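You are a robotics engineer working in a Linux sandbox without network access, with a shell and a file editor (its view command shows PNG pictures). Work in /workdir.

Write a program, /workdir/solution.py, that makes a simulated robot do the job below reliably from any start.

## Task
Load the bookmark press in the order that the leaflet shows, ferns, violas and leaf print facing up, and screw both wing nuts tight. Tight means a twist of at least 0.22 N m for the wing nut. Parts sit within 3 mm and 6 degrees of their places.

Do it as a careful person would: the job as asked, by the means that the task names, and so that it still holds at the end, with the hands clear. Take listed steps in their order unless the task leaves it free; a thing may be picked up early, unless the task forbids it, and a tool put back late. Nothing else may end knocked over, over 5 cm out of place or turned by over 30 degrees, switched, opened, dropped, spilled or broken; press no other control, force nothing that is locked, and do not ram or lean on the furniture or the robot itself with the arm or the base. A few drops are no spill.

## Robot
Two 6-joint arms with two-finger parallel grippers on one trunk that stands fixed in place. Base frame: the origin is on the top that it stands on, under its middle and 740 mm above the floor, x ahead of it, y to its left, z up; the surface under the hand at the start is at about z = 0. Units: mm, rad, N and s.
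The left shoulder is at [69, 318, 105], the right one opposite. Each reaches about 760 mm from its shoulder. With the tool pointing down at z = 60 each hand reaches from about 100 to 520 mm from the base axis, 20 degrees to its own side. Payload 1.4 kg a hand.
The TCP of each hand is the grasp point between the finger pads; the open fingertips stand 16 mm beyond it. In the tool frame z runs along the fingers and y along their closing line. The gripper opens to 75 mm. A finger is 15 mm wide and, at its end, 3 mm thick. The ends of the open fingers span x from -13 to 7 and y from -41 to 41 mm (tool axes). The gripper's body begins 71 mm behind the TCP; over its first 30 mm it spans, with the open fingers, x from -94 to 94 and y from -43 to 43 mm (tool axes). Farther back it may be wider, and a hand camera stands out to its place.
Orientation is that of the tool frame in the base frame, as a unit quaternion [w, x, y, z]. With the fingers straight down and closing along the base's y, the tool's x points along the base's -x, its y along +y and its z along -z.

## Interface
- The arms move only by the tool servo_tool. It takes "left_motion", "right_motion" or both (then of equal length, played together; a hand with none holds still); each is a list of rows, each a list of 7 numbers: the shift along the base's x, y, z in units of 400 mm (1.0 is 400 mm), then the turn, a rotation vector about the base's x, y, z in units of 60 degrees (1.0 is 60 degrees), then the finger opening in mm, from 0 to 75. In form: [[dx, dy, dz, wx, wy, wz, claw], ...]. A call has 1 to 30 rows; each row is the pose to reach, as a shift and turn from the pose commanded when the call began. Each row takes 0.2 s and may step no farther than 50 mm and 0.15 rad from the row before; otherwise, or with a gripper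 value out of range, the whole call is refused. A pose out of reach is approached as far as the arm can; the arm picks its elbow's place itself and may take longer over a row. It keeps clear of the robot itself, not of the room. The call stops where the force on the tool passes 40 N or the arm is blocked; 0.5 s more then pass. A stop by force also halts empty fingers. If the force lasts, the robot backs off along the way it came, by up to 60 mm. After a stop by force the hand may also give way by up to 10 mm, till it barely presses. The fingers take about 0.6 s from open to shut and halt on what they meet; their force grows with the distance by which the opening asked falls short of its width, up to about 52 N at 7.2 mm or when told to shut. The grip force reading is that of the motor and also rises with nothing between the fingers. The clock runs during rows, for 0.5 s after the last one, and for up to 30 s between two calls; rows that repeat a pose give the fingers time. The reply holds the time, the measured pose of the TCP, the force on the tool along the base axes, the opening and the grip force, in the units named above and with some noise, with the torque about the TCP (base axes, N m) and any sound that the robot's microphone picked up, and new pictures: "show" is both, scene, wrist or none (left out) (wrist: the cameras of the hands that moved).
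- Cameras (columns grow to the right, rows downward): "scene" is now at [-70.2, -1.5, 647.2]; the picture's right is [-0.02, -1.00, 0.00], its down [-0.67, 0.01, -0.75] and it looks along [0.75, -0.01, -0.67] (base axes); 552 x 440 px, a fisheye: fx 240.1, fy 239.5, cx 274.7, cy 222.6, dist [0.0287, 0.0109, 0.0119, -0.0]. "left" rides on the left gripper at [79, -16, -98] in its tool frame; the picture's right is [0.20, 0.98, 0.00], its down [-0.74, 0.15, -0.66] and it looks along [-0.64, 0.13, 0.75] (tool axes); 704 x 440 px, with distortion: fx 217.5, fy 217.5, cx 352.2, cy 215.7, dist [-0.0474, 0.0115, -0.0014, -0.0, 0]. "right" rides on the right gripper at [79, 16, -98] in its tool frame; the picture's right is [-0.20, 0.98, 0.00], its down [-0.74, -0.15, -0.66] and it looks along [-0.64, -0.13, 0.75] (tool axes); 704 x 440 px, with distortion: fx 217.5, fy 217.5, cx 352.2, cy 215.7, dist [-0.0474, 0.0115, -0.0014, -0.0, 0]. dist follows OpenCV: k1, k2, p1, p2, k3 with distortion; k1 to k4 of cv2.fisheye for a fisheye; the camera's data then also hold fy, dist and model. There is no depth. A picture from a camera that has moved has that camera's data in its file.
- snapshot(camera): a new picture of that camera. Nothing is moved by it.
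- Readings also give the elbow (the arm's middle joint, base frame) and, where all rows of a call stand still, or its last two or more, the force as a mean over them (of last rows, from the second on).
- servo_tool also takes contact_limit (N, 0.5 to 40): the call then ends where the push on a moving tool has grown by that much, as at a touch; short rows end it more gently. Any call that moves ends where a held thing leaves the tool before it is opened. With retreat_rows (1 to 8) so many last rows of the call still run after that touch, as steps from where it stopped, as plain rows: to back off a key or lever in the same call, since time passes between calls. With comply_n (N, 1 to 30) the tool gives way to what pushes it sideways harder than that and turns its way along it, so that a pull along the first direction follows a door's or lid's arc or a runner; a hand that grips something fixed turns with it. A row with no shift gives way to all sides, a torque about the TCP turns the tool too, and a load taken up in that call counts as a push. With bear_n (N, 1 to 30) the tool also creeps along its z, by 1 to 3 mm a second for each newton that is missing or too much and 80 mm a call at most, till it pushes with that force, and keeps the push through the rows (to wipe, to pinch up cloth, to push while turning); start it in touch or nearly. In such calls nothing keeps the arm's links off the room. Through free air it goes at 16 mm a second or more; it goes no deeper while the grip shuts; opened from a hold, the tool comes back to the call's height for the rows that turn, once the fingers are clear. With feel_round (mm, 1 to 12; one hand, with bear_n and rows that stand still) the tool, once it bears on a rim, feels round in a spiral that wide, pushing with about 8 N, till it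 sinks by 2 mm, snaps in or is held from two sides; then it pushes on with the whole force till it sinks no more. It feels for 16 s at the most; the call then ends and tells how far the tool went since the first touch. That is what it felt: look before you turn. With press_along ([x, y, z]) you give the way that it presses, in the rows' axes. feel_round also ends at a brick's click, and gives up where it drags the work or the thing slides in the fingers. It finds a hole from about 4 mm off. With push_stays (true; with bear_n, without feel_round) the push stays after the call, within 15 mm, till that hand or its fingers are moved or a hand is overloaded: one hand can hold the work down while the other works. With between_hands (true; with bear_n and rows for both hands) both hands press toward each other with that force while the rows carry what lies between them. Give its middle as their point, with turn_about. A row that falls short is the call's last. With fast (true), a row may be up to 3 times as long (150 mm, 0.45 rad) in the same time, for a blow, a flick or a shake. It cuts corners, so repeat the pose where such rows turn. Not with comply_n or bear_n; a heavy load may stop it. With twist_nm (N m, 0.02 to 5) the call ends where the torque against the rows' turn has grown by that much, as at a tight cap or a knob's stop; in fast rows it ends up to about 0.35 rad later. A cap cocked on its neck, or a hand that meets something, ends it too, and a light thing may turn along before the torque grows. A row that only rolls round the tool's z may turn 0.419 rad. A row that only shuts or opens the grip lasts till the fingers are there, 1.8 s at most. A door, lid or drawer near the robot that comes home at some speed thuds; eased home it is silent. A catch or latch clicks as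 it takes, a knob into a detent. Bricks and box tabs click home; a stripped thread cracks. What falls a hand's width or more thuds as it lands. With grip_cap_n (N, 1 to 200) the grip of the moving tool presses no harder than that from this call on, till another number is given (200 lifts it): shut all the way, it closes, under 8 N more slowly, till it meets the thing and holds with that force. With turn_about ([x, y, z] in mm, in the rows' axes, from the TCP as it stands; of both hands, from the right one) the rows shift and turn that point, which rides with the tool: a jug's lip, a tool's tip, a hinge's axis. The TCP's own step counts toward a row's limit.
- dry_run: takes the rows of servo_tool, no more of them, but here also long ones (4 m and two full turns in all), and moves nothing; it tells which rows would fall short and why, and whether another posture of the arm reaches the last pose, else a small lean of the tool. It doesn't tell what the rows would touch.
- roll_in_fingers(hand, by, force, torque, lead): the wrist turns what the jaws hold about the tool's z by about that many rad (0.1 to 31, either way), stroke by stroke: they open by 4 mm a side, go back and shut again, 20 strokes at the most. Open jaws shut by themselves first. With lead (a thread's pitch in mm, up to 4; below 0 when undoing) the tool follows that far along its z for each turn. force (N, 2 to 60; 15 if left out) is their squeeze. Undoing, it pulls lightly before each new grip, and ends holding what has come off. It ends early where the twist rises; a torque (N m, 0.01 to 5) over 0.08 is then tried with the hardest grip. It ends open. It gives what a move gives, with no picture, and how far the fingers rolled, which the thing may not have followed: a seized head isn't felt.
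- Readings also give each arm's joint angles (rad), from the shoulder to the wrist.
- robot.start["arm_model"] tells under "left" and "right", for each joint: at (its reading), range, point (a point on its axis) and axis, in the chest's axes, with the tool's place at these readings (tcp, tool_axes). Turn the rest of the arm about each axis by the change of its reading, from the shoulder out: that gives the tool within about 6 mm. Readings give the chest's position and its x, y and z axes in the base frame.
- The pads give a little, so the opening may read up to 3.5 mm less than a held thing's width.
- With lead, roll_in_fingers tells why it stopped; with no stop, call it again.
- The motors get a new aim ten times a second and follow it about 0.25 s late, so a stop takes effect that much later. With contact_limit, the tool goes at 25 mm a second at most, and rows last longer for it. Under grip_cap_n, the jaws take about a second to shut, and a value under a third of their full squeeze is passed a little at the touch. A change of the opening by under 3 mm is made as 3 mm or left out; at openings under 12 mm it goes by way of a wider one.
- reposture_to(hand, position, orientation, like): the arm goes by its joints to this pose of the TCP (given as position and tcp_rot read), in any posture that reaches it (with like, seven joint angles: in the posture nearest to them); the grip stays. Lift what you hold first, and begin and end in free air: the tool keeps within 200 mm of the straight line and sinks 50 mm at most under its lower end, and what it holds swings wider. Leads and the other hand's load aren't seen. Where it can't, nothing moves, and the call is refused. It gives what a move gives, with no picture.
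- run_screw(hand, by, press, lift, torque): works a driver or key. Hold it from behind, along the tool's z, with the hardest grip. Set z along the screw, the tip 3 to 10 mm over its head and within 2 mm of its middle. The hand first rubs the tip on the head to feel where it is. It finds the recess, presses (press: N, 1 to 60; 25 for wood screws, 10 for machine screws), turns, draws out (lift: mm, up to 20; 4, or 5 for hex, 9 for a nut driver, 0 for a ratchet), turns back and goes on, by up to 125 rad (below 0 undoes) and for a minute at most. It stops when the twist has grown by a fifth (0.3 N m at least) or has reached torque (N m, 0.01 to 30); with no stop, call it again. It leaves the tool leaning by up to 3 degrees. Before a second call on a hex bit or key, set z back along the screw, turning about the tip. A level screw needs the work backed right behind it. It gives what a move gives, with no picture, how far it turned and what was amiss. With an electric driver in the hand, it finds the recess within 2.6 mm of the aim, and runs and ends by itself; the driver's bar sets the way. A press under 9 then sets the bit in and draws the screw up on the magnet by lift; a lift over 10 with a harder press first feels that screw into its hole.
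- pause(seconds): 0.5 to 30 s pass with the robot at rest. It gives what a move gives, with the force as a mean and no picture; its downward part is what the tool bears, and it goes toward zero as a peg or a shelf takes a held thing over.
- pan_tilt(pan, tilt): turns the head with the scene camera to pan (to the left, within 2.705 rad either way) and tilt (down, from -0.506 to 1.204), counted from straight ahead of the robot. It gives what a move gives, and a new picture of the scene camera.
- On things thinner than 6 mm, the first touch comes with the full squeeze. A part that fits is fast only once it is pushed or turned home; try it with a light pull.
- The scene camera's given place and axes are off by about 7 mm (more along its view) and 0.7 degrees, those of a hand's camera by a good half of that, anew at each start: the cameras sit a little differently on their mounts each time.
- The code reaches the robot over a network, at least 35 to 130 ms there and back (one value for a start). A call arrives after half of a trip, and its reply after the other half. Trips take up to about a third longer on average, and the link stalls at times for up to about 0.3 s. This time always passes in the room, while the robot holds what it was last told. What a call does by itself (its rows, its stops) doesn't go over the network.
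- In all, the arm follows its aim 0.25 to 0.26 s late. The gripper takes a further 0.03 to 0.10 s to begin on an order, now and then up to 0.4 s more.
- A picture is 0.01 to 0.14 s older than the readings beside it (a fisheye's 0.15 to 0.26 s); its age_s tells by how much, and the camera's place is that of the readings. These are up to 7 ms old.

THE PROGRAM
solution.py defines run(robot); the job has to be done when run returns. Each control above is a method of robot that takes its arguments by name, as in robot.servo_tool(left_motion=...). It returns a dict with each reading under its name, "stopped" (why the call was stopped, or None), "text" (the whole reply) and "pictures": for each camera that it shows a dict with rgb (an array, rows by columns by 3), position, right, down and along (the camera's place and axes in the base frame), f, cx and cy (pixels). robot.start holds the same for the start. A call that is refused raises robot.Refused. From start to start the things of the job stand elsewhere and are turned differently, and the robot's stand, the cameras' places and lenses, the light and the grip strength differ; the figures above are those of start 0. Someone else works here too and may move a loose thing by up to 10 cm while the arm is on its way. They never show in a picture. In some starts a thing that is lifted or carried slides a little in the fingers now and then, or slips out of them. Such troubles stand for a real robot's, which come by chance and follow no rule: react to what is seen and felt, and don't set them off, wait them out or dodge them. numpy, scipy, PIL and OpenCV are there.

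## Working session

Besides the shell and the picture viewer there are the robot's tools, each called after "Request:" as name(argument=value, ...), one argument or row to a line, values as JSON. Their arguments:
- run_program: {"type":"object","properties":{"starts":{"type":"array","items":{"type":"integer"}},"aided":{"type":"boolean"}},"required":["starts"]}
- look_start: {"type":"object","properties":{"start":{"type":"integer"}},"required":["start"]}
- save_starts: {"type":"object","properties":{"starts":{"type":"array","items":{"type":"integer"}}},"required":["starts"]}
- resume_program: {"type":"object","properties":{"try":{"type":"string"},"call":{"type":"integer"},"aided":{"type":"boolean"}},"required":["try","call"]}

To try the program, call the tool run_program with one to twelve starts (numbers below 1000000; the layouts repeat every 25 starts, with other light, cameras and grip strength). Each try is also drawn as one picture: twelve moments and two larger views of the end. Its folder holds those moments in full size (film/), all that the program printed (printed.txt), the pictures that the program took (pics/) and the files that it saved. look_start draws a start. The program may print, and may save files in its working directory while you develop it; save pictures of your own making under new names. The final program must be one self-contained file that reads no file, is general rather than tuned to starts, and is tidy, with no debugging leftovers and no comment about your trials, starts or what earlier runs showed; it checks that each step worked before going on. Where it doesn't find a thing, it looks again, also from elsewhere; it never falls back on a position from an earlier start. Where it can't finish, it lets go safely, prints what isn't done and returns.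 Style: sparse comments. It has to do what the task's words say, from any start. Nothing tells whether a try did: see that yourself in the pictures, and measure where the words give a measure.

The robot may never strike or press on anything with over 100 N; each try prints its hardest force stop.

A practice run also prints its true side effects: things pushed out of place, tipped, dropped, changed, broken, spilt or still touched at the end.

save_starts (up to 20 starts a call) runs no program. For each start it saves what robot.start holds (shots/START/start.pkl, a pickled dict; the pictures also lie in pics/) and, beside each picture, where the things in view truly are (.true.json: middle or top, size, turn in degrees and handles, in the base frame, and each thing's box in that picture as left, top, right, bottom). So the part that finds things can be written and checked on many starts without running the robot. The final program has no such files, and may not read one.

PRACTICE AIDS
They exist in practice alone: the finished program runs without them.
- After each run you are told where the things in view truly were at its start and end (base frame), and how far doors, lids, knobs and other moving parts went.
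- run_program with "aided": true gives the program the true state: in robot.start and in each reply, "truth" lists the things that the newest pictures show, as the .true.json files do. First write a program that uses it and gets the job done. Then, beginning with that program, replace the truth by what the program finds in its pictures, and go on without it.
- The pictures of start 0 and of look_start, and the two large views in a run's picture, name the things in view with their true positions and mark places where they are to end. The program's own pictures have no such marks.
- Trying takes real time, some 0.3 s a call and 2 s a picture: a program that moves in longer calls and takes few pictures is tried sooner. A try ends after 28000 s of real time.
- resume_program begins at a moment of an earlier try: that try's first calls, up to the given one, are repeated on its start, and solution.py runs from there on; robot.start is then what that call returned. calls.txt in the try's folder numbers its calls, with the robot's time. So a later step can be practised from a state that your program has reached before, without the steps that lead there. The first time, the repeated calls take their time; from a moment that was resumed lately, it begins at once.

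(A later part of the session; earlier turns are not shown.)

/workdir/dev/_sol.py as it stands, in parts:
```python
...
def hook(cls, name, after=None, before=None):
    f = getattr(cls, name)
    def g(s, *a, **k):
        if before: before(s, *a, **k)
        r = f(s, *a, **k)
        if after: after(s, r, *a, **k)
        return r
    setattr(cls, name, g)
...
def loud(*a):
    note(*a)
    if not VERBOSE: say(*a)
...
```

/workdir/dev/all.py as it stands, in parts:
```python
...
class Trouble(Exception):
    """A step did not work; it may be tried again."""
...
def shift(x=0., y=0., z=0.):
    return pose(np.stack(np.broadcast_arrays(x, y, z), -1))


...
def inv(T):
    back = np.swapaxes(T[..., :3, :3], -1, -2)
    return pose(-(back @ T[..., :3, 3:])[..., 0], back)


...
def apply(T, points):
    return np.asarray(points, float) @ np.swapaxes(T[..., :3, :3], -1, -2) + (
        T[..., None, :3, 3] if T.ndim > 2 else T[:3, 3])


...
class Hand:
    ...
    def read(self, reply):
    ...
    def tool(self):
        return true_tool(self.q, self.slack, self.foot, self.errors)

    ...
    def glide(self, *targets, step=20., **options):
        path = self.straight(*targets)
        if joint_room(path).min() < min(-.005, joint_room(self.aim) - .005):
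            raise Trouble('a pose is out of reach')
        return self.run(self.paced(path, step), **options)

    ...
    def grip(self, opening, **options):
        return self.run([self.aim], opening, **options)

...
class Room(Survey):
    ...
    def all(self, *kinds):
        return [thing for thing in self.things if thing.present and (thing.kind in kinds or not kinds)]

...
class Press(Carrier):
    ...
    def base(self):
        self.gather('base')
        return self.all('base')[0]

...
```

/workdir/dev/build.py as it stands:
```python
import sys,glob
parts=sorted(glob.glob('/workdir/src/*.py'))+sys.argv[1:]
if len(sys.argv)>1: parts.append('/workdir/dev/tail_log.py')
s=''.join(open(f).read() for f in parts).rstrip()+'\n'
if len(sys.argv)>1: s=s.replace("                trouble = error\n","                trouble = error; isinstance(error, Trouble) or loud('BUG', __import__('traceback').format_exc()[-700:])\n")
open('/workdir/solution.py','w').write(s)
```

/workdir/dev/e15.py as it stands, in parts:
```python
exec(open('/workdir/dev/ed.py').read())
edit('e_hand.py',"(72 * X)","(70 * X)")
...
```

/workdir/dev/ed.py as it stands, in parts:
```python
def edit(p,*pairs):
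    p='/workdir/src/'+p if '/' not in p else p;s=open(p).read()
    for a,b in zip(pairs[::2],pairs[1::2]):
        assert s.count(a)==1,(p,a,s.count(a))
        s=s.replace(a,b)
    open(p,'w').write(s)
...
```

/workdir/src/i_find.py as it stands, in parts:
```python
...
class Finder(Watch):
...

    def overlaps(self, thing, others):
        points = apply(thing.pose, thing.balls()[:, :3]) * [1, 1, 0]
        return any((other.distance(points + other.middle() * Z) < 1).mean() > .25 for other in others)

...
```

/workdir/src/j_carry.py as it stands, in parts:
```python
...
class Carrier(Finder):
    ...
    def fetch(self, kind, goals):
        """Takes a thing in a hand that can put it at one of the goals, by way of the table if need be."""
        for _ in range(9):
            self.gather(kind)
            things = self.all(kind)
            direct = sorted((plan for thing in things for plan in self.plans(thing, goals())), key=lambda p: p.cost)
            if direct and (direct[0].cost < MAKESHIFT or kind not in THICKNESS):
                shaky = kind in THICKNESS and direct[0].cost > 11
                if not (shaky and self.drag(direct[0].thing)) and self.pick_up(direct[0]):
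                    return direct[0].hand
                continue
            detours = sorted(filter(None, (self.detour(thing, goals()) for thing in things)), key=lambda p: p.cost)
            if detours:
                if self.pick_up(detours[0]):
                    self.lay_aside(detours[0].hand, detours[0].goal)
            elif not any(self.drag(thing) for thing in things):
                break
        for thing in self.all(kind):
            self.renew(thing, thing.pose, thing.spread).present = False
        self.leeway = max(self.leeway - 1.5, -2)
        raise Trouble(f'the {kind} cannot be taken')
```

```bash
cd /workdir && cat src/k_press.py
```

```text
# ---------------------------------------------------------------- loading the press

LAYERS = ('fern', 'spacer', 'viola', 'spacer', 'top')
APPROACH = (7, 5.3, 3.8, 2.7, 2, 1.6, 1.3, 1, .8, .6)
SWEEP = 200 * DEG
STRADDLE = 58.
IDLE, BEARING, TIGHT = .06, .07, .29


def holes_of(kind):
    """The middles of a thing's holes on its underside."""
    if kind in THICKNESS:
        return np.array([(-STUD_X, 0, -THICKNESS[kind]), (STUD_X, 0, -THICKNESS[kind])])
    return np.array([(0, 0, -WASHER_THICK if kind == 'washer' else 0.)])


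def turned_beyond(wanted, limit, tools):
    return norm(log6(inv(wanted) @ tools)[..., 3:]) - limit * DEG


class Press(Carrier):
    def __init__(self, robot):
        super().__init__(robot)
        self.origin, self.idle_twists = None, {hand: [IDLE] * 5 for hand in self.hands}

    @property
    def base(self):
        self.gather('base')
        return self.all('base')[0]

    def touched(self, layer=None):
        """Takes it that the press may have shifted a little, and adds a layer to its model."""
        base = self.renew(self.base, level(*self.base.pose[:2, 3], 0, yaw_of(self.base.pose)), standing(2, 1))
        if layer:
            base.top, base.print = base.top + THICKNESS[layer], layer
        base.model = press_edges(base.top, base.print, self.washers, tuple(self.nuts))
        base.boxes = press_boxes(base.top, self.nuts)

    def stud(self, side):
        return self.base.pose @ shift(side * STUD_X)

    def workable(self, hand, tools, force, spare=0.):
        """At which of these poses over the press the hand can bear down with this force, with so much to spare."""
        good = np.isfinite(strain(hand, tools, (0, 20), .01 + spare / 300))
        good &= joint_room(hand.pressing(tools, force)) > spare / 300
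        good[good] = self.clearance(hand, hand.joints(tools[good]), STRADDLE, self.all('base', *LAYERS)) > spare
        if good.any():
            q = hand.pressing(tools[good], force)
            centres, radii = hand.balls(q, WING_SPAN)
            good[good] = self.unhindered(hand, q) & ((self.off_body(hand, centres) - radii).min(1) > spare + 6)
        return good

    def sweep(self, hand, frame, side, spare=0.):
        """Length and clockwise end of the widest range through which the hand can turn a nut on this stud."""
        yaws = np.arange(72) * 5 * DEG
        good = self.workable(hand, frame @ level(side * STUD_X, 0, 47, yaws) @ wing_grip(), 25, spare)
        runs = [np.argmin(np.r_[np.roll(good, -k), False]) - 1 for k in range(len(yaws))]
        length = max(runs) * 5 * DEG
        return length, yaws[np.argmax(runs)] + max(length - SWEEP, 0) / 2

    def turners(self, frame, side, spare=0.):
        return [hand for hand in self.hands if self.sweep(hand, frame, side, spare)[0] > SWEEP + (spare - 6) * DEG]

    def turner(self, side):
        """The hand that is to turn the nut on this stud, and the yaw at which its strokes end."""
        for spare in (25, 12, 5, 0):
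            for hand in self.turners(self.base.pose, side, spare):
                return hand, self.sweep(hand, self.base.pose, side, spare)[1]
        raise Trouble('no hand can turn the nut')

    def move_press(self, poses, costs):
        goals = Goals(poses, costs, (0, 14), tilt_beyond(20), self.hands)
        hand = self.fetch('base', lambda: goals)
        self.set_down(hand, self.goal_for(hand, goals))

    def place_press(self, sides=(1, -1), spare=8.):
        """Moves the press a little if it stands where no hand can turn one of the nuts."""
        for _ in range(3):
            base = self.base
            if all(self.turners(base.pose, side, spare) for side in sides):
                return
            moves = self.random.normal(size=(3000, 3)) * self.random.uniform(.2, 1, (3000, 1)) * [80, 80, .7]
            poses = level(*(base.pose[:2, 3] + moves[:, :2]).T, .3, yaw_of(base.pose) + moves[:, 2])
            room = self.elbow_room(base, poses)
            costs = norm(moves / [20, 20, .2]) + np.maximum(25 - room, 0) / 8
            good = (k for k in np.argsort(costs)[::2] if room[k] > 8
                    and all(self.turners(poses[k], side, 16) for side in sides))
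            good = list(itertools.islice(good, 12))
            if good:
                self.origin = base.pose if self.origin is None else self.origin
                self.move_press(poses[good], costs[good])
        raise Trouble('the press cannot be brought within reach')

    def return_press(self):
        if self.origin is not None:
            moved = log6(inv(self.origin) @ self.base.pose)
            if norm(moved[:2]) > 42 or abs(wrap(moved[5], np.pi)) > 25 * DEG:
                flip = np.pi * (abs(moved[5]) > np.pi / 2)
                poses = self.origin @ level(*grid((0, -15, 15), (0, -15, 15), (.3,), (flip, flip - .15, flip + .15)))
                good = self.elbow_room(self.base, poses) > 3
                if good.any():
                    self.move_press(poses[good], norm(poses[good, :2, 3] - self.origin[:2, 3]) / 10)

    def over_studs(self, kind, side=0):
        """The poses in which a thing's holes meet the tops of the studs."""
        base, hands, unfit = self.base, self.hands, tilt_beyond(28)
        if kind == 'nut':
            hand, last = self.turner(side)
            hands, yaws = [hand], last + np.array([np.pi, 0])
            unfit = partial(turned_beyond, self.nut_tool(side, 0, yaws[0]), 3)
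        else:
            yaws = np.arange(0, 2 * np.pi, np.pi if kind in LAYERS else 15 * DEG)
        poses = base.pose @ level(side * STUD_X, 0, STUD_TOP - holes_of(kind)[0, 2], yaws)
        return Goals(poses, 0 * yaws, (base.top + 4 - STUD_TOP if kind in LAYERS else -6, 14), unfit, hands)

    def view_press(self, hand, over, chance):
        """Looks at the studs past the held thing, from close to where it is to go."""
        base = self.base
        moves = shift(*grid((-30, 0, 30), (-70, -50, -35, 35, 50, 70), (15, 28)))
        tools = base.pose @ moves @ inv(base.pose) @ over
        q = hand.joints(tools)
        marks = apply(base.pose, [(x, 0, z) for x in (-STUD_X, STUD_X) for z in (base.top + 3, STUD_TOP)]
                      + [(x, y, base.top) for x in (-100, -40, 40, 100) for y in (-25, 25)])
        merit = self.in_sight(hand, tools, marks) @ np.r_[[2] * 4, [1] * 8] - norm(moves[:, :3, 3]) / 30
        merit += np.clip(self.elbow_room(hand.held, tools @ hand.grasp), -10, 10) / 10
        merit -= 99 * ((joint_room(q) < .02) | (self.clearance(hand, q, hand.gap, loaded=True) < 8))
        self.travel(hand, tools[np.argmax(merit + chance * self.random.random(len(merit)))], [over])
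        view = self.inspect(hand)
        self.confirm(view, base)
        return view is self.views[-1] and norm(log6(inv(base.pose) @ self.base.pose) * [1, 1, 1, 80, 80, 80]) < 8

    def caught(self, hand):
        """Raises a nut held over a stud; if the press comes along, the nut is on the thread and is lowered again."""
        side = hand.held.kind == 'nut' and self.stud_under(hand.tool() @ hand.grasp, 10.)
        if side:
            hand.nudge(18 * Z)
            fit = locate(self.look(hand), self.base.model, self.base.pose, spread_of(2, 4, 1, 2.5, 1))
            if fit.score > .4 and apply(fit.pose, side * STUD_X * X)[2] > 4:
                hand.nudge(-18 * Z)
                return True
        return False

    def first_turn(self, hand, side):
        """Gives the held nut half a turn, in which it draws the press along a little or wanders off the stud."""
        stud, shares = self.stud(side), np.linspace(0, 1, 31)
        path = hand.joints(stud @ level(0, 0, -1.6 * shares, -np.pi * shares) @ inv(stud) @ hand.aimed())
        self.make_way(hand, path[::6])
        hand.run(hand.paced(path, 20))
        self.touched()

    def slip_over(self, hand, side, goal):
        """Lowers the held thing past this pose on the tops of the studs; tells whether its holes have gone on."""
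        nut, holes = hand.held.kind == 'nut', holes_of(hand.held.kind)
        over = self.base.pose @ goal @ inv(hand.grasp)
        hand.creep(over, APPROACH, apply(hand.grasp, holes), early=3)
        for push in ((hand.tool() - over)[2, 3] + (4.5 if nut else 6.5), 3):
            hand.nudge(-push * Z, 2.)
            if nut:
                self.first_turn(hand, side)
                self.recognise(self.inspect(hand), self.base)
            else:
                self.inspect(hand)
            off = apply(inv(self.base.pose) @ hand.tool() @ hand.grasp, holes) - apply(goal, holes)
            depth = -off[:, 2].max() * (norm(off[:, :2]).max() < 3)
            if depth > (1 if nut else 3) or self.caught(hand):
                return True
            if depth <= 1:
                break
        hand.nudge(((over - hand.aimed())[2, 3] + 14) * Z)
        self.touched()
        return False

    def thread_on(self, kind, side=0):
        """Fetches a thing and brings its holes a little way down over the studs."""
        goals = partial(self.over_studs, kind, side)
        hand = self.fetch(kind, goals)
        for attempt in range(6):
            goal = inv(self.base.pose) @ self.goal_for(hand, goals())
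            if (self.view_press(hand, self.base.pose @ goal @ inv(hand.grasp), 2. * attempt)
                    and self.slip_over(hand, side, goal)):
                return hand
        raise Trouble(f'the {kind} does not go onto the studs')

    def in_place(self, thing, side):
        """Tells whether the thing lies on the stack with its holes around the studs; then it is no longer loose."""
        holes = apply(inv(self.stud(side)) @ thing.pose, holes_of(thing.kind))
        if cdist(holes, on_plane(holes_of(thing.kind)[:, :2], self.base.top)).min(1).max() > 3.5:
            return False
        thing.present = False
        self.loose[thing.kind] -= 1
        return True

    def seat(self, kind, T, side):
        """The pose on the stack to which a thing slides down the studs from this one."""
        local = inv(self.base.pose) @ T
        yaw = yaw_of(local) if side else np.pi * (local[0, 0] < 0)
        return self.stud(side) @ level(0, 0, self.base.top - holes_of(kind)[0, 2], yaw)

    def drop_on(self, hand, side):
        """Lets the held thing slide down the studs and checks how it lies."""
        thing = hand.held
        if not side:
            low = np.vstack([grid((-6, 6), (-25, 25), (TIP,)).T, apply(hand.grasp, holes_of(thing.kind))])
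            hand.nudge((self.base.top + 2.5 - apply(inv(self.base.pose) @ hand.tool(), low)[:, 2].min()) * Z, 6.)
        seat = self.seat(thing.kind, hand.tool() @ hand.grasp, side)
        thing = self.add(thing.at(seat, spread_of(1, 2, 1.5, .7, .7)))
        self.let_go(hand)
        self.touched()
        views = [self.look(hand)]
        for attempt in range(3):
            if attempt:
                views.append(self.view_of(thing.middle(), self.base.top, radius=70., unlike=views))
                self.recognise(views[-1], self.base)
            thing = self.confirm(views[-1], thing)
            if self.in_place(thing, side):
                return
        raise Trouble(f'the {thing.kind} does not lie in its place')

    def lay(self, kind, side=0):
        """Lays a plate on both studs or a washer on one, unless it has already slipped into its place."""
        self.gather(kind)
        if not any(self.in_place(thing, side) for thing in self.all(kind)):
            self.drop_on(self.thread_on(kind, side), side)
        if side:
            self.washers += (side,)
        self.touched(None if side else kind)

    def nut_tool(self, side, height, yaw):
        return self.stud(side) @ level(0, 0, height, yaw) @ wing_grip()

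    def clear_sweep(self, side):
        hand, last = self.turner(side)
        self.make_way(hand, hand.pressing(self.nut_tool(side, 47, last + np.linspace(SWEEP, 0, 6)), 15))
        return hand, last

    def stud_under(self, T, spare=0.):
        """The side of the stud that a nut in this pose sits on, or 0."""
        for base in self.all('base'):
            x, y, z = apply(inv(base.pose), T[:3, 3])
            if np.hypot(abs(x) - STUD_X, y) < 4 + spare and z < STUD_TOP + 1 + spare and T[2, 2] > .8:
                return 1 if x > 0 else -1
        return 0

    def seat_nut(self, side, nut, T):
        local, nut.present = inv(self.base.pose) @ T, False
        self.nuts[side] = min(local[2, 3], STUD_TOP - 1), yaw_of(local)
        self.loose['nut'] -= 1

    def start_nut(self, side):
        hand = self.thread_on('nut', side)
        self.seat_nut(side, hand.held, hand.tool() @ hand.grasp)
        hand.held = None
        hand.grip(STRADDLE)

    def find_nut(self, view, side, turns=(0, -.5, .5)):
        """Measures the height and turn of the nut on this stud; tells whether it is there."""
        (height, yaw), stud, found = self.nuts[side], self.stud(side), []
        for turned, aside in itertools.product(turns, (1, 4) if self.base in view.sightings else (3,)):
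            fit = locate(view, nut_edges, stud @ level(0, 0, height, yaw + turned), spread_of(aside, 1.5, 1, 1, 12))
            brass = evidence([view], 'nut', fit.pose[None], NUT_BODY).mean()
            found.append((fit.score + brass - .12 * (aside == 4), aside, inv(stud) @ fit.pose))
        merit, aside, nut = max(found, key=lambda item: item[0])
        if merit < .8:
            return False
        self.nuts[side] = min(nut[2, 3], height + .2), yaw_of(nut)
        if aside > 1:
            self.renew(self.base, self.base.pose @ shift(*nut[:2, 3]), standing(3, 3))
        return True

    def check_nut(self, side):
        """Finds the press anew, and forgets the nut on this stud if it is not there."""
        views = []
        for _ in range(3):
            views.append(self.view_of(apply(self.stud(side), STUD_TOP * Z), 50., unlike=views))
            self.confirm(views[-1], self.base)
            if self.find_nut(views[-1], side, np.arange(6) * 30 * DEG):
                return
        del self.nuts[side]
        self.loose['nut'] += 1
        self.touched()

    def straddle(self, hand, side, target):
        """Brings the open fingers to this pose about the nut."""
        stud, hand.opening = self.stud(side), STRADDLE
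        begin, end = inv(stud) @ hand.aimed(), inv(stud) @ target
        if norm((end - begin)[:3, 3]) > 30:
            self.travel(hand, hand.raised(target, 30), [target])
            hand.glide(shift(z=22) @ target, target, step=10.)
        else:
            rolled = hand.aim[5] - hand.joints(target)[5]
            angle = rolled + wrap(yaw_of(end) - yaw_of(begin) - rolled)
            shares = np.linspace(0, 1, int(abs(angle) / .13) + 3)[1:]
            hand.run(hand.joints(stud @ turn(Z, shares * angle) @ between(begin, turn(Z, -angle) @ end, shares)))

    def twist(self, hand, side):
        """The twist about the stud, beyond what the joints' friction shows while the nut runs freely."""
        readings = self.idle_twists[hand]
        readings.append((hand.torque + np.cross((hand.tool() - self.stud(side))[:3, 3] / 1000, hand.force))[2])
        return readings[-1] - np.median(readings)

    def stroke(self, hand, side, tools, width, force, limit=None):
        """Grips the nut and turns it along these tool poses, bearing down so that the press stays put.

        With a limit it goes step by step and stops at that twist. Tells whether the nut has resisted.
        """
        begin = hand.tool()
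        hand.grip(0, grip_cap_n=200)
        if abs(hand.gap - width) > 4:
            raise Trouble('the fingers missed the wings')
        path, twists = hand.pressing(tools, force), [0.] * 8
        hand.run(np.linspace(hand.aim, path[0], 4)[1:], rest=0)
        if limit:
            for q in path[1:]:
                hand.run([q], rest=0)
                twists.append(self.twist(hand, side))
                resists = max(twists[-1] - .07, min(twists[-2:]), 1.15 * np.mean(twists[-8:])) > limit
                if resists:
                    break
        else:
            resists = not hand.run(path[1:], may_stop=True, twist_nm=.15)
        turned, stud = wrap(yaw_of(inv(begin) @ hand.tool()) - 1) + 1, self.stud(side)
        self.nuts[side] = np.subtract(self.nuts[side], (turned * PITCH / (2 * np.pi), turned))
        eased = stud @ turn(Z, 2 * DEG * resists - turned) @ inv(stud) @ tools[0]
        hand.run([hand.pressing(eased, share * force) for share in (1, .6, .3, 0)], rest=0)
        hand.grip(STRADDLE)
        return resists

    def run_down(self, hand, side, last):
        """Turns the nut by the tips of its wings till it begins to bear."""
        for _ in range(24):
            for looked in (False, True):
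                height, yaw = self.nuts[side]
                yaw = last + .2 + (yaw - last - .2) % np.pi
                self.straddle(hand, side, self.nut_tool(side, height, yaw))
                if not looked:
                    self.watch_nut(hand, side)
            near = height < self.base.top + WASHER_THICK + 2.5
            yaws = np.linspace(yaw, last, int((yaw - last) / .12) + 2)
            tools = self.nut_tool(side, height - (yaw - yaws) * PITCH / (2 * np.pi), yaws)
            if self.stroke(hand, side, tools, WING_SPAN, 15, BEARING if near else None):
                return
        raise Trouble('the nut does not run down')

    def watch_nut(self, hand, side):
        self.touched()
        view = self.look(hand)
        self.recognise(view, self.base)
        if not self.find_nut(view, side):
            raise Trouble('the nut is not on its stud')

    def tighten(self, hand, side):
        """Twists the nut by the faces of one wing, which cannot slip; the inner wing steadies the press best."""
        self.watch_nut(hand, side)
        height, yaw = self.nuts[side]
        if height > self.base.top + WASHER_THICK + 2.5:
            return False
        wing, end = grid((0, np.pi), (0, np.pi))[..., None]
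        tools = (self.stud(side) @ level(0, 0, self.base.top + WASHER_THICK, yaw + wing - np.arange(18) * 2 * DEG)
                 @ level(11.3, 0, HUB_HEIGHT + 2, end) @ DOWN @ shift(z=-TIP))
        steps = np.cumprod(self.workable(hand, tools, 34), 1).sum(1)
        best = np.argmax(np.minimum(steps, 14) - 3 * side * np.cos(yaw + wing[:, 0] - .3))
        if steps[best] < 4:
            raise Trouble('the wings are out of reach')
        self.make_way(hand, hand.pressing(tools[best, :steps[best]:3], 34))
        self.straddle(hand, side, tools[best, 0])
        return self.stroke(hand, side, tools[best, :steps[best]], WING_THICK - 1, 34, TIGHT)

    def screw(self, side):
        if side in self.nuts:
            self.check_nut(side)
        self.gather('nut')
        for nut in self.all('nut'):
            if self.stud_under(nut.pose):
                self.seat_nut(self.stud_under(nut.pose), nut, nut.pose)
        self.place_press([side], 3.)
        if side not in self.nuts:
            self.start_nut(side)
        hand, last = self.clear_sweep(side)
        for _ in range(6):
            self.run_down(hand, side, last)
            if self.tighten(hand, side) or self.tighten(hand, side):
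                hand.glide(shift(z=24) @ hand.aimed(), hand.raised(hand.aimed(), 45))
                return
        raise Trouble('the nut does not get tight')

    def lose(self, hand):
        """Gives up the held thing, which has to be found anew; over the studs it may have dropped into its place."""
        thing, T, hand.held = hand.held, hand.tool() @ hand.grasp, None
        side = thing.kind == 'nut' and self.stud_under(T, 10.)
        if side and side not in self.nuts:
            self.seat_nut(side, thing, T)
        for base in self.all('base'):
            if thing.kind in LAYERS and norm((T - base.pose)[:2, 3]) < 12:
                T = self.seat(thing.kind, T, 0)
        self.add(thing.at(T, standing(10, 10))).present = False

    def recover(self):
        """Lifts the hands clear after trouble and sets down what they still hold."""
        for hand in self.hands:
            lost = False
            if hand.held:
                hand.grip(0, may_stop=True)
                lost = abs(hand.gap - hand.hold.width) > 4 or self.caught(hand)
            if lost:
                self.lose(hand)
            if lost or self.free(hand, hand.aim) < 13:
                if not hand.held:
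                    hand.grip(hand.gap + 16, may_stop=True)
                hand.glide(hand.raised(hand.aimed(), 14), hand.raised(hand.aimed(), 50), step=10., may_stop=True)
            if hand.held:
                self.lay_aside(hand)
            elif hand.gap < 40 and self.clearance(hand, hand.aim, 60) > 8:
                hand.grip(60)

    def attempt(self, step, tries=8):
        """Runs the step till it has worked; returns what went wrong if it never did."""
        trouble = None
        for _ in range(tries):
            try:
                if trouble:
                    self.recover()
                return step()
            except Exception as error:
                trouble = error
        with suppress(Trouble):
            self.recover()
        return trouble

    def withdraw(self):
        for hand in self.hands:
            with suppress(Trouble):
                if hand.held:
                    lowest = apply(hand.tool() @ hand.grasp, hand.held.corners())[:, 2].min()
                    hand.nudge(-lowest * Z, contact_limit=6, may_stop=True)
                    self.let_go(hand)
            with suppress(Trouble):
                spots = self.parking(hand)
                if len(spots):
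                    self.drive(hand, spots[np.argmin(norm(spots - hand.q))])


def run(robot):
    press = Press(robot)
    steps = [('find the parts', press.take_stock), ('bring the press within reach', press.place_press)]
    steps += [(f'lay on the {kind}', partial(press.lay, kind)) for kind in LAYERS]
    steps += [('put on a washer', partial(press.lay, 'washer', side)) for side in (1, -1)]
    steps += [('screw a wing nut tight', partial(press.screw, side)) for side in (1, -1)]
    steps += [('put the press back', press.return_press)]
    for done, (_, step) in enumerate(steps):
        trouble = press.attempt(step)
        if trouble:
            print(f"Stopped because {trouble}. Not done: {', '.join(name for name, _ in steps[done:])}.")
            break
    else:
        print('The press is loaded and both wing nuts are tight.')
    press.withdraw()
```

```bash
cd /workdir && cat src/f_survey.py && cat dev/x_side.py && cat dev/b.sh && sed -n 1,75p src/c_vision.py
```

```text
# ---------------------------------------------------------------- the map and the arms' errors

VIEW_NOISE = np.diag(np.r_[[.35] * 3, [.1 * DEG] * 3] ** 2)
SHAPE_NOISE = np.diag(np.r_[.15, .15, .4, .5 * DEG, .15 * DEG, .08 * DEG] ** 2)


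def box_distance(points, low, high):
    beyond = np.maximum(np.subtract(low, points), points - high)
    return norm(np.maximum(beyond, 0)) + np.minimum(beyond.max(-1), 0)


class Thing:
    """A thing as long as it lies still; once it has moved, a new one takes over."""

    def __init__(self, kind, T, spread):
        self.kind, self.print = kind, kind if kind in LOOKS else None
        self.model, self.boxes = SHAPES[kind]
        self.top = {'base': BASE_TOP, 'board': BOARD_TOP}.get(kind, 0.)
        self.expect(T, spread)

    def expect(self, T, spread):
        self.pose, self.prior, self.spread, self.present = T, T, spread, True
        self.stiffness = np.linalg.inv(covariance(spread))
        return self

    def at(self, T, spread):
        return copy.copy(self).expect(T, spread)

    def face(self):
        return self.pose @ shift(z=self.top)

    def middle(self):
        return apply(self.pose, self.corners().mean(0))

    def coincides(self, other):
        alike = (self.print in BLOTTERS) == (other.print in BLOTTERS)
        return alike and other is not self and norm((self.face() - other.face())[:3, 3] / (20, 20, 2.7)) < 1

    def distance(self, points):
        return np.min([box_distance(apply(inv(self.pose), points), *box) for box in self.boxes], 0)

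    def corners(self):
        return np.vstack([box_corners(*box) for box in self.boxes])

    def balls(self, step=24):
        """Balls (x, y, z, radius) that cover the thing."""
        balls = []
        for low, high in np.array(self.boxes, float):
            radius = (high - low).min() / 2
            lines = [np.linspace(a + radius, b - radius, int(np.ceil((b - a - 2 * radius) / step)) + 1)
                     for a, b in zip(low, high)]
            balls += [(*centre, radius) for centre in itertools.product(*lines)]
        return np.array(balls)


class Survey:
    """Estimates the arms' errors and the things' poses together from all wrist pictures."""

    def __init__(self, hands):
        self.hands, self.things, self.views = hands, [], []
        self.solve()

    def columns(self, item):
        size = len(ERROR_SPREAD)
        if isinstance(item, Hand):
            return np.arange(size) + size * self.hands.index(item)
        return np.arange(6) + size * len(self.hands) + 6 * self.things.index(item)

    def add(self, thing):
        self.things.append(thing)
        self.covariance = block_diag(self.covariance, np.linalg.inv(thing.stiffness))
        return thing

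    def renew(self, thing, T, spread):
        thing.present = False
        return self.add(thing.at(T, spread))

    def latest(self, thing):
        """The thing, or the one that has just taken over from it."""
        return thing if thing.present else self.things[-1]

    def forget(self, thing):
        """Drops a thing that was never really there."""
        thing.present = False
        for view in self.views:
            view.sightings.pop(thing, None)
            view.things = [other for other in view.things if other is not thing]

    def doubt(self, view, thing):
        """Covariance of the thing's pose as it should appear in the view."""
        carry = adjoint(inv(thing.pose) @ view.camera)
        slope = np.c_[-carry @ view.hand.camera_slopes([view])[0], np.eye(6)]
        used = np.r_[self.columns(view.hand), self.columns(thing)]
        return slope @ self.covariance[np.ix_(used, used)] @ slope.T + carry @ VIEW_NOISE @ carry.T + SHAPE_NOISE

    def sight(self, view, thing, widen=2.):
        view.sightings.pop(thing, None)
        if view.outline(thing.model, thing.pose)[4] < .3 or norm(view.eye(thing.pose)) > 450:
            return None
        fit = locate(view, thing.model, thing.pose, self.doubt(view, thing) * widen ** 2)
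        if thing.print and thing.kind != 'base' and not resembles(view, fit.pose @ shift(z=thing.top), thing.print, .4):
            fit.score = 0.
        if fit.score > (.4 if thing.print else .36) and fit.share > .3:
            sizes, ways = np.linalg.eigh(np.linalg.solve(np.eye(6) + fit.information @ SHAPE_NOISE, fit.information))
            view.sightings[thing] = (inv(view.camera) @ fit.pose, (ways * np.sqrt(abs(sizes))).T)
        return fit

    def take(self, view):
        view.sightings, view.things = {}, [thing for thing in self.things if thing.present and thing.model]
        self.views.append(view)
        view.fits = {thing: self.sight(view, thing) for thing in view.things}
        self.solve()
        return view

    def review(self, views):
        for view in views:
            view.fits = {thing: self.sight(view, thing) for thing in view.things}
        self.solve()

    def solve(self, scales=(30, 10, 4, 4)):
        for scale in scales:
            normal = block_diag(*[np.diag(ERROR_SPREAD ** -2.)] * len(self.hands), *[t.stiffness for t in self.things])
            pull = -normal @ np.concatenate([hand.errors for hand in self.hands]
                                            + [log6(inv(t.prior) @ t.pose) for t in self.things])
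            for hand in self.hands:
                views = [view for view in self.views if view.hand is hand and view.sightings]
                for view, slope in zip(views, hand.camera_slopes(views) if views else ()):
                    used = np.concatenate([self.columns(item) for item in (hand, *view.sightings)])
                    rows, misses, trust = self.equations(view, slope, scale)
                    normal[np.ix_(used, used)] += rows.T @ trust @ rows
                    pull[used] -= rows.T @ trust @ misses
            self.covariance = np.linalg.inv(normal)
            step = self.covariance @ pull
            for hand in self.hands:
                hand.errors = hand.errors + step[self.columns(hand)]
            for thing in self.things:
                thing.pose = thing.pose @ exp6(step[self.columns(thing)])
            for view in self.views:
                view.hand.place_view(view)

    @staticmethod
    def equations(view, slope, scale):
        roots, carries, misses, view.astray = [], [], [], {}
        for thing, (local, root) in view.sightings.items():
            carry, miss = root @ adjoint(inv(local)), root @ log6(inv(view.camera @ local) @ thing.pose)
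            view.astray[thing] = np.sqrt(miss @ np.linalg.solve(np.eye(6) + carry @ VIEW_NOISE @ carry.T, miss))
            weight = 1 / np.hypot(1, view.astray[thing] / scale)
            roots.append(weight * root), carries.append(weight * carry), misses.append(weight * miss)
        carries = np.vstack(carries)
        trust = np.linalg.inv(np.eye(len(carries)) + carries @ VIEW_NOISE @ carries.T)
        return np.c_[-carries @ slope, block_diag(*roots)], np.concatenate(misses), trust




_so = Press.slip_over
_DONE = []
_RNG = np.random.default_rng()
def _aside(s, hand, side, goal):
    if hand.held.kind not in _DONE:
        _DONE.append(hand.held.kind)
        over = shift(z=12) @ s.base.pose @ goal @ inv(hand.grasp)
        if _RNG.random() < .4: hand.glide(between(hand.aimed(), over, np.array([_RNG.random()]))[0])
        T = hand.tool() @ hand.grasp
        loud('DROP', hand.held.kind, apply(inv(s.base.pose), T[:3, 3]))
        hand.grip(hand.gap + 8, may_stop=True); hand.grip(0, may_stop=True)
        raise Trouble('test drop')
    if len(REC.log) > 1500: raise SystemExit
    return _so(s, hand, side, goal)
Press.slip_over = _aside
Press.screw = lambda *a: None
#!/bin/sh
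cd /workdir && python3 dev/build.py dev/x_say.py dev/x_score.py dev/x_trace.py "$@" && python3 -c "import ast;ast.parse(open('solution.py').read())"
# ---------------------------------------------------------------- pictures

def sample(image, where):
    flat = where.reshape(-1, 2).astype(np.float32)
    padded = np.pad(flat, ((0, -len(flat) % 512), (0, 0))).reshape(-1, 512, 2)
    if not len(flat):
        return np.zeros(where.shape[:-1] + image.shape[2:], image.dtype)
    values = cv2.remap(image, padded, None, cv2.INTER_LINEAR, borderMode=cv2.BORDER_REPLICATE)
    return values.reshape((-1,) + image.shape[2:])[:len(flat)].reshape(where.shape[:-1] + image.shape[2:])


def blur(image, sigma):
    return cv2.GaussianBlur(image, (0, 0), sigma)


def edge_field(rgb, sigma=1., floor=.03):
    """Per pixel: the doubled-angle direction of the colour edge and the brightness gradient, both saturating."""
    logs = blur(np.log(rgb + 25), sigma)
    grey = logs.mean(2, keepdims=True)
    mixed = grey + 2 * (logs - grey)
    gx, gy = (cv2.Sobel(mixed, cv2.CV_32F, *d) / 8 for d in ((1, 0), (0, 1)))
    power = (gx * gx + gy * gy).sum(2)
    scale = 1 / (power + max(floor ** 2, 6 * np.median(power)))
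    return np.dstack([(gx * gx - gy * gy).sum(2) * scale, 2 * (gx * gy).sum(2) * scale,
                      gx.mean(2) * np.sqrt(3 * scale), gy.mean(2) * np.sqrt(3 * scale)]).astype(np.float32)


def agreement(field, normals, darker):
    nx, ny = normals[..., 0], normals[..., 1]
    along = field[..., 0] * (nx * nx - ny * ny) + field[..., 1] * 2 * nx * ny
    return along + darker * np.minimum(field[..., 2] * nx + field[..., 3] * ny, 0) * 1.5


class View:
    """One picture, the pose of its camera and the part of it that is not hidden."""

    def __init__(self, picture, camera=None):
        self.lens = picture
        u, _, v = np.linalg.svd(np.c_[picture['right'], picture['down'], picture['along']])
        self.camera = pose(picture['position'], u @ v) if camera is None else camera
        self.open = np.pad(np.ones(np.subtract(picture['rgb'].shape[:2], 6), np.uint8), 3)
        self.reach = 1150 if picture['model'] == 'fisheye' else 560

    @lru_cache(12)
    def rgb(self, sigma=.6):
        rgb = self.lens['rgb'].astype(np.float32)
        return blur(rgb, sigma) if sigma else rgb

    @lru_cache(20)
    def field(self, sigma):
        return blur(self.field(0), sigma) if sigma else edge_field(self.rgb(0))

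    def shows(self, where):
        return sample(self.open, where) > 0

    def pixels(self, local):
        lens, k = self.lens, self.lens['dist']
        if lens['model'] == 'fisheye':
            across = norm(local[..., :2]) + 1e-9
            a = np.minimum(np.arctan2(across, local[..., 2]), 1.6)
            scale = a * (1 + k[0] * a ** 2 + k[1] * a ** 4 + k[2] * a ** 6 + k[3] * a ** 8) / across
            x, y = local[..., 0] * scale, local[..., 1] * scale
        else:
            u, v = (local[..., i] / np.maximum(local[..., 2], 1) for i in (0, 1))
            r2 = np.minimum(u * u + v * v, 6)
            scale = 1 + k[0] * r2 + k[1] * r2 ** 2 + k[4] * r2 ** 3
            x = u * scale + 2 * k[2] * u * v + k[3] * (r2 + 2 * u * u)
            y = v * scale + k[2] * (r2 + 2 * v * v) + 2 * k[3] * u * v
        return np.clip(np.stack([lens['cx'] + lens['f'] * x, lens['cy'] + lens['fy'] * y], -1), -5000, 5000)

    def project(self, T, points):
        return self.pixels(apply(inv(self.camera) @ T, points))

    def covers(self, points, share=1., hidden=False):
        """Which points are near enough to be made out and, unless hidden ones count, in plain sight."""
```

```bash
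cd /workdir && for r in runs/061_start30*; do echo $r $(ls $r/pics | wc -l) $(grep -c snapshot $r/calls.txt); done; head -5 runs/061_start306/calls.txt; ls dev; df -h /workdir | tail -1; du -sh runs
```

```text
runs/061_start305 244 116
runs/061_start306 294 137
runs/061_start307 248 117
runs/061_start308 224 103
runs/061_start309 258 124
1 1.4 s pan_tilt
2 1.6 s snapshot
3 9.0 s servo_tool
4 12.2 s servo_tool
5 13.3 s pan_tilt
_sol.py
all.py
b.sh
b.txt
build.py
c1.py
c2.py
cal0.pkl
cal2.pkl
cal4.pkl
cal5.pkl
cal8.pkl
cal9.pkl
e1.py
e10.py
e11.py
e12.py
e13.py
e14.py
e15.py
e2.py
e3.py
e4.py
e5.py
e6.py
e7.py
e8.py
e9.py
ed.py
grid.py
heldnuts.pkl
heldw.pkl
kin0.py
leaf.py
lib.py
looks.pkl
mk24.py
mont.py
mv.py
n1.py
n2.py
n3.py
o1.py
o2.py
old_plates.py
p1.py
q1.py
q2.py
q3.py
q4.py
q5.py
q6.py
q7.py
q8.py
rd.py
replay.py
self.pkl
store.pkl
t.py
t1.py
t10.py
t11.py
t12.py
t13.py
t14.py
t15.py
t16.py
t17.py
t18.py
t19.py
t2.py
t20.py
t21.py
t3.py
t4.py
t5.py
t6.py
t7.py
t8.py
t9.py
tail_log.py
trace.txt
v0.py
v1.py
v2.py
v3.py
v4.py
v5.py
v6.py
v7.py
v8.py
w1.py
w2.py
w3.py
x_aside.py
x_drop.py
x_exp.py
x_explore.py
x_lib.py
x_more.py
x_nuts.py
x_nuts2.py
x_say.py
x_score.py
x_shape.py
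x_side.py
x_slip.py
x_trace.py
x_truth.py
x_wedge.py
/dev/vda        252G   12G   70G  15% /
9.8G	runs
```

```bash
cd /workdir && cat > /tmp/e.py <<'EOF'
exec(open('dev/ed.py').read())
edit('src/i_find.py',
"def overlaps(self, thing, others):", "def overlaps(self, thing, others, share=.25):",
".mean() > .25 for other in others)", ".mean() > share for other in others)")
edit('src/j_carry.py',
'''        """Takes a thing in a hand that can put it at one of the goals, by way of the table if need be."""
''', '''        """Takes a thing in a hand that can put it at one of the goals, by way of the table if need be.

        One that lies on the press comes first, so that it is not covered.
        """
''',
"            things = self.all(kind)\n",
"            things = [thing for thing in self.all(kind) if self.overlaps(thing, self.all('base'), 0)] or self.all(kind)\n")
EOF
cat dev/ed.py; python3 /tmp/e.py; grep -n "overlaps" src/*.py; cat dev/x_say.py; cat dev/x_score.py | head -40; cat dev/x_trace.py
```

```text
def edit(p,*pairs):
    p='/workdir/src/'+p if '/' not in p else p;s=open(p).read()
    for a,b in zip(pairs[::2],pairs[1::2]):
        assert s.count(a)==1,(p,a,s.count(a))
        s=s.replace(a,b)
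    open(p,'w').write(s)
def cut(p,a,b,new=''):
    p='/workdir/src/'+p if '/' not in p else p;s=open(p).read();assert s.count(a)==1,(a,s.count(a));i=s.index(a);j=s.index(b,i) if b else len(s)
    open(p,'w').write(s[:i]+new+s[j:])
src/i_find.py:50:    def overlaps(self, thing, others, share=.25):
src/i_find.py:70:                        and not self.overlaps(thing, self.all(*LONG_THINGS))):
src/i_find.py:206:            if (merit > .25 and self.inside(thing.middle()) > -100 and not self.overlaps(thing, twins)
src/j_carry.py:343:            things = [thing for thing in self.all(kind) if self.overlaps(thing, self.all('base'), 0)] or self.all(kind)


D6 = np.array([1, 1, 1, 57.3, 57.3, 57.3]); NOTES = dict(moves=[])
def say(*a):
    f = lambda x: f'{x:.2f}' if isinstance(x, (float, np.floating)) else '[' + ' '.join(f'{v:.1f}' for v in x.ravel()) + ']' if isinstance(x, np.ndarray) else str(x)
    print(f'#{len(REC.log) - 1}', *map(f, a))
_hand_run = Hand.run
def _logged_run(s, path, *a, **k):
    q0, a0 = s.q.copy(), s.aim.copy(); r = _hand_run(s, path, *a, **k); NOTES['moves'].append((s.name, q0, a0, np.array(path), s.q.copy(), r, bool(s.held))); return r
Hand.run = _logged_run


NAMES = {'bookmark press base': 'base', 'fern blotter': 'fern', 'viola blotter': 'viola', 'corrugated spacer': 'spacer', 'press top board': 'top', 'wing nut board': 'board', 'wide washer': 'washer', 'wing nut': 'nut', 'leaflet': 'leaflet'}
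def true_things():
    out = []
    for n, a, r in REC.log:
        for t in r.get('truth') or []:
            if t['name'] in NAMES:
                out = [o for o in out if o['name'] != t['name'] or norm(np.subtract(o['centre'], t['centre'])) > 20] + [t]
    return out
def score(J):
    T = true_things(); s = ''
    for t in J.all(*set(NAMES.values()) - {'leaflet'}):
        m = t.middle(); d = [norm(m[:2] - o['centre'][:2]) for o in T if NAMES[o['name']] == t.kind] or [999]
        s += f' {t.kind[:2]}{min(d):.0f}'
    return s


VERBOSE = False
def hook(cls, name, after=None, before=None):
    f = getattr(cls, name)
    def g(s, *a, **k):
        if before: before(s, *a, **k)
        r = f(s, *a, **k)
        if after: after(s, r, *a, **k)
        return r
    setattr(cls, name, g)
def note(*a):
    import io, contextlib
    b = io.StringIO()
    with contextlib.redirect_stdout(b): say(*a)
    NOTES.setdefault('lines', []).append(b.getvalue().rstrip())
    with open('trace.txt', 'a') as f: f.write(b.getvalue())
    if VERBOSE: print(b.getvalue().rstrip())
def loud(*a):
    note(*a)
    if not VERBOSE: say(*a)
_tinit = Trouble.__init__
def _ti(s, *a):
    _tinit(s, *a); import sys
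    f = sys._getframe(1); names = []
    while f and len(names) < 5:
        if f.f_code.co_name not in ('g', '<genexpr>', '<lambda>'): names.append(f.f_code.co_name)
        f = f.f_back
    (note if 'view_of' in names or 'tour' in names or 'uncover' in names else loud)('TROUBLE', *a, '/'.join(names))
Trouble.__init__ = _ti
def _keep(s, *a, **k):
    global J
    J = s
def _fit(v, t):
    f = v.fits.get(t); return 'none' if f is None else f'{f.score:.2f}/{f.share:.2f}/{v.astray.get(t, -1) if v.sightings else -1:.1f}'
hook(Finder, 'explore', lambda s, r: note('explored', len(s.overviews), score(s)), _keep)
hook(Finder, 'search', lambda s, r, lost, *a: note('found', lost.kind, r.middle()), lambda s, lost, *a: (note if lost.kind == 'nut' and not s.all('rest') else loud)('search', lost.kind))
hook(Finder, 'take_stock', lambda s, r: (note('stock', len(s.views), score(s)), [note('nut', n.pose[2, :3] * 57.3, apply(n.pose, 5 * Z), sum(n in v.sightings for v in s.views)) for n in s.all('nut')], NOTES.update(stock=[(t.kind, t.pose, t.spread) for t in s.all()], errors=[h.errors for h in s.hands])))
hook(Watch, 'tour', lambda s, r, h, *a: note('tour', h.name, h.calibrated, h.errors[:6] / DEG, h.errors[6:9]))
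hook(Finder, 'recognise', lambda s, r, v, t: note('  see', t.kind, bool(r), _fit(v, t), '' if r is None or r is t else 'renewed ' + _fit(v, r), '%.2f' % evidence([v], 'nut', t.pose[None], NUT_BODY).mean() if t.kind == 'nut' else '%.2f' % washer_merit([v], t.pose[None])[0] if t.kind == 'washer' else ''))
hook(Carrier, 'pick_up', lambda s, r, p: note('picked', r, p.hand.gap), lambda s, p: note('pick', p.thing.kind, p.grip.width, p.hand.name, p.cost, p.thing.middle(), tilt_of(p.thing.pose @ p.tool) / DEG, '->', p.goal[:3, 3], tilt_of(p.goal @ p.tool) / DEG))
_inspect = Carrier.inspect
def _ins(s, h):
    g = h.grasp; v = _inspect(s, h); note('  held', v.held.score, log6(inv(g) @ h.grasp) * D6, h.gap, h.force); return v
Carrier.inspect = _ins
hook(Hand, 'creep', lambda s, r, T, *a, **k: note('  creep', r, (s.tool() - T)[2, 3]))
hook(Carrier, 'set_down', lambda s, r, h, g: note('set down', r.kind, r.pose[2, :3] * 57.3, (r.pose - g)[:3, 3]))
hook(Carrier, 'drag', lambda s, r, t: loud('drag', t.kind, r))
hook(Press, 'move_press', lambda s, r, *a: loud('moved press', log6(inv(s.origin) @ s.base.pose) * D6))
hook(Press, 'thread_on', lambda s, r, *a: note('threaded', log6(inv(s.base.pose) @ r.tool() @ r.grasp) * D6))
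hook(Press, 'drop_on', lambda s, r, *a: note('dropped', log6(inv(s.base.pose) @ [t for t in s.things if t.kind != 'base'][-1].pose) * D6))
hook(Press, 'find_nut', lambda s, r, v, side, *a: note('  nut', r, s.nuts[side][0], wrap(s.nuts[side][1] - s._was[1]) / DEG, _fit(v, s.base), log6(inv([t for t in s.things if t.kind == 'base'][-2].pose) @ s.base.pose)[[0, 1, 5]] * D6[[0, 1, 5]], _nut_truth()), lambda s, v, side, *a: setattr(s, '_was', s.nuts[side]))
def _nut_truth():
    return ' '.join(f"T{t['foot_top_z'][0]:.0f}/{t['tilt']}/{t['yaw']:.0f}" for t in (REC.truth or []) if t['name'] == 'wing nut' and t['centre'][2] > 40 or 'base' in t['name'])
def _st0(s, h, *a): s._n = len(s.idle_twists[h]); s._l = len(REC.log)
def _st1(s, r, h, side, tools, width, force, limit=None):
    F = max(x[2][h.name + '_ft_force'][2] for x in REC.log[s._l:])
    (loud if limit == TIGHT else note)('stroke', r, len(tools), 'gap', REC.log[s._l][2][h.name + '_finger_gap'], 'F', F, *[round(t * 100) for t in s.idle_twists[h][s._n:]])
hook(Press, 'stroke', _st1, _st0)
hook(Hand, 'look', lambda s, r: setattr(r, 'call', len(REC.log) - 1))
```

```bash
cd /workdir && cat > dev/x_wash.py <<'EOF'


_so = Press.slip_over
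_DONE = []
_RNG = np.random.default_rng()
def _aside(s, hand, side, goal):
    if hand.held.kind == 'washer' and side not in _DONE:
        _DONE.append(side)
        a, r = _RNG.uniform(-1.3, 1.3), _RNG.uniform(12, 24)
        over = shift(z=12) @ s.base.pose @ shift(-side * r * np.cos(a), r * np.sin(a)) @ goal @ inv(hand.grasp)
        hand.glide(over)
        T = hand.tool() @ hand.grasp
        loud('DROP', hand.held.kind, apply(inv(s.base.pose), T[:3, 3]))
        hand.grip(hand.gap + 8, may_stop=True); hand.grip(0, may_stop=True)
        raise Trouble('test drop')
    return _so(s, hand, side, goal)
Press.slip_over = _aside
Press.screw = lambda *a: None
def _limit(s, *a):
    if len(REC.log) > 800: raise SystemExit
hook(Watch, 'look', None, _limit)
EOF
dev/b.sh dev/x_wash.py && awk 'length>120' src/*.py
```

```text
(no output)
```

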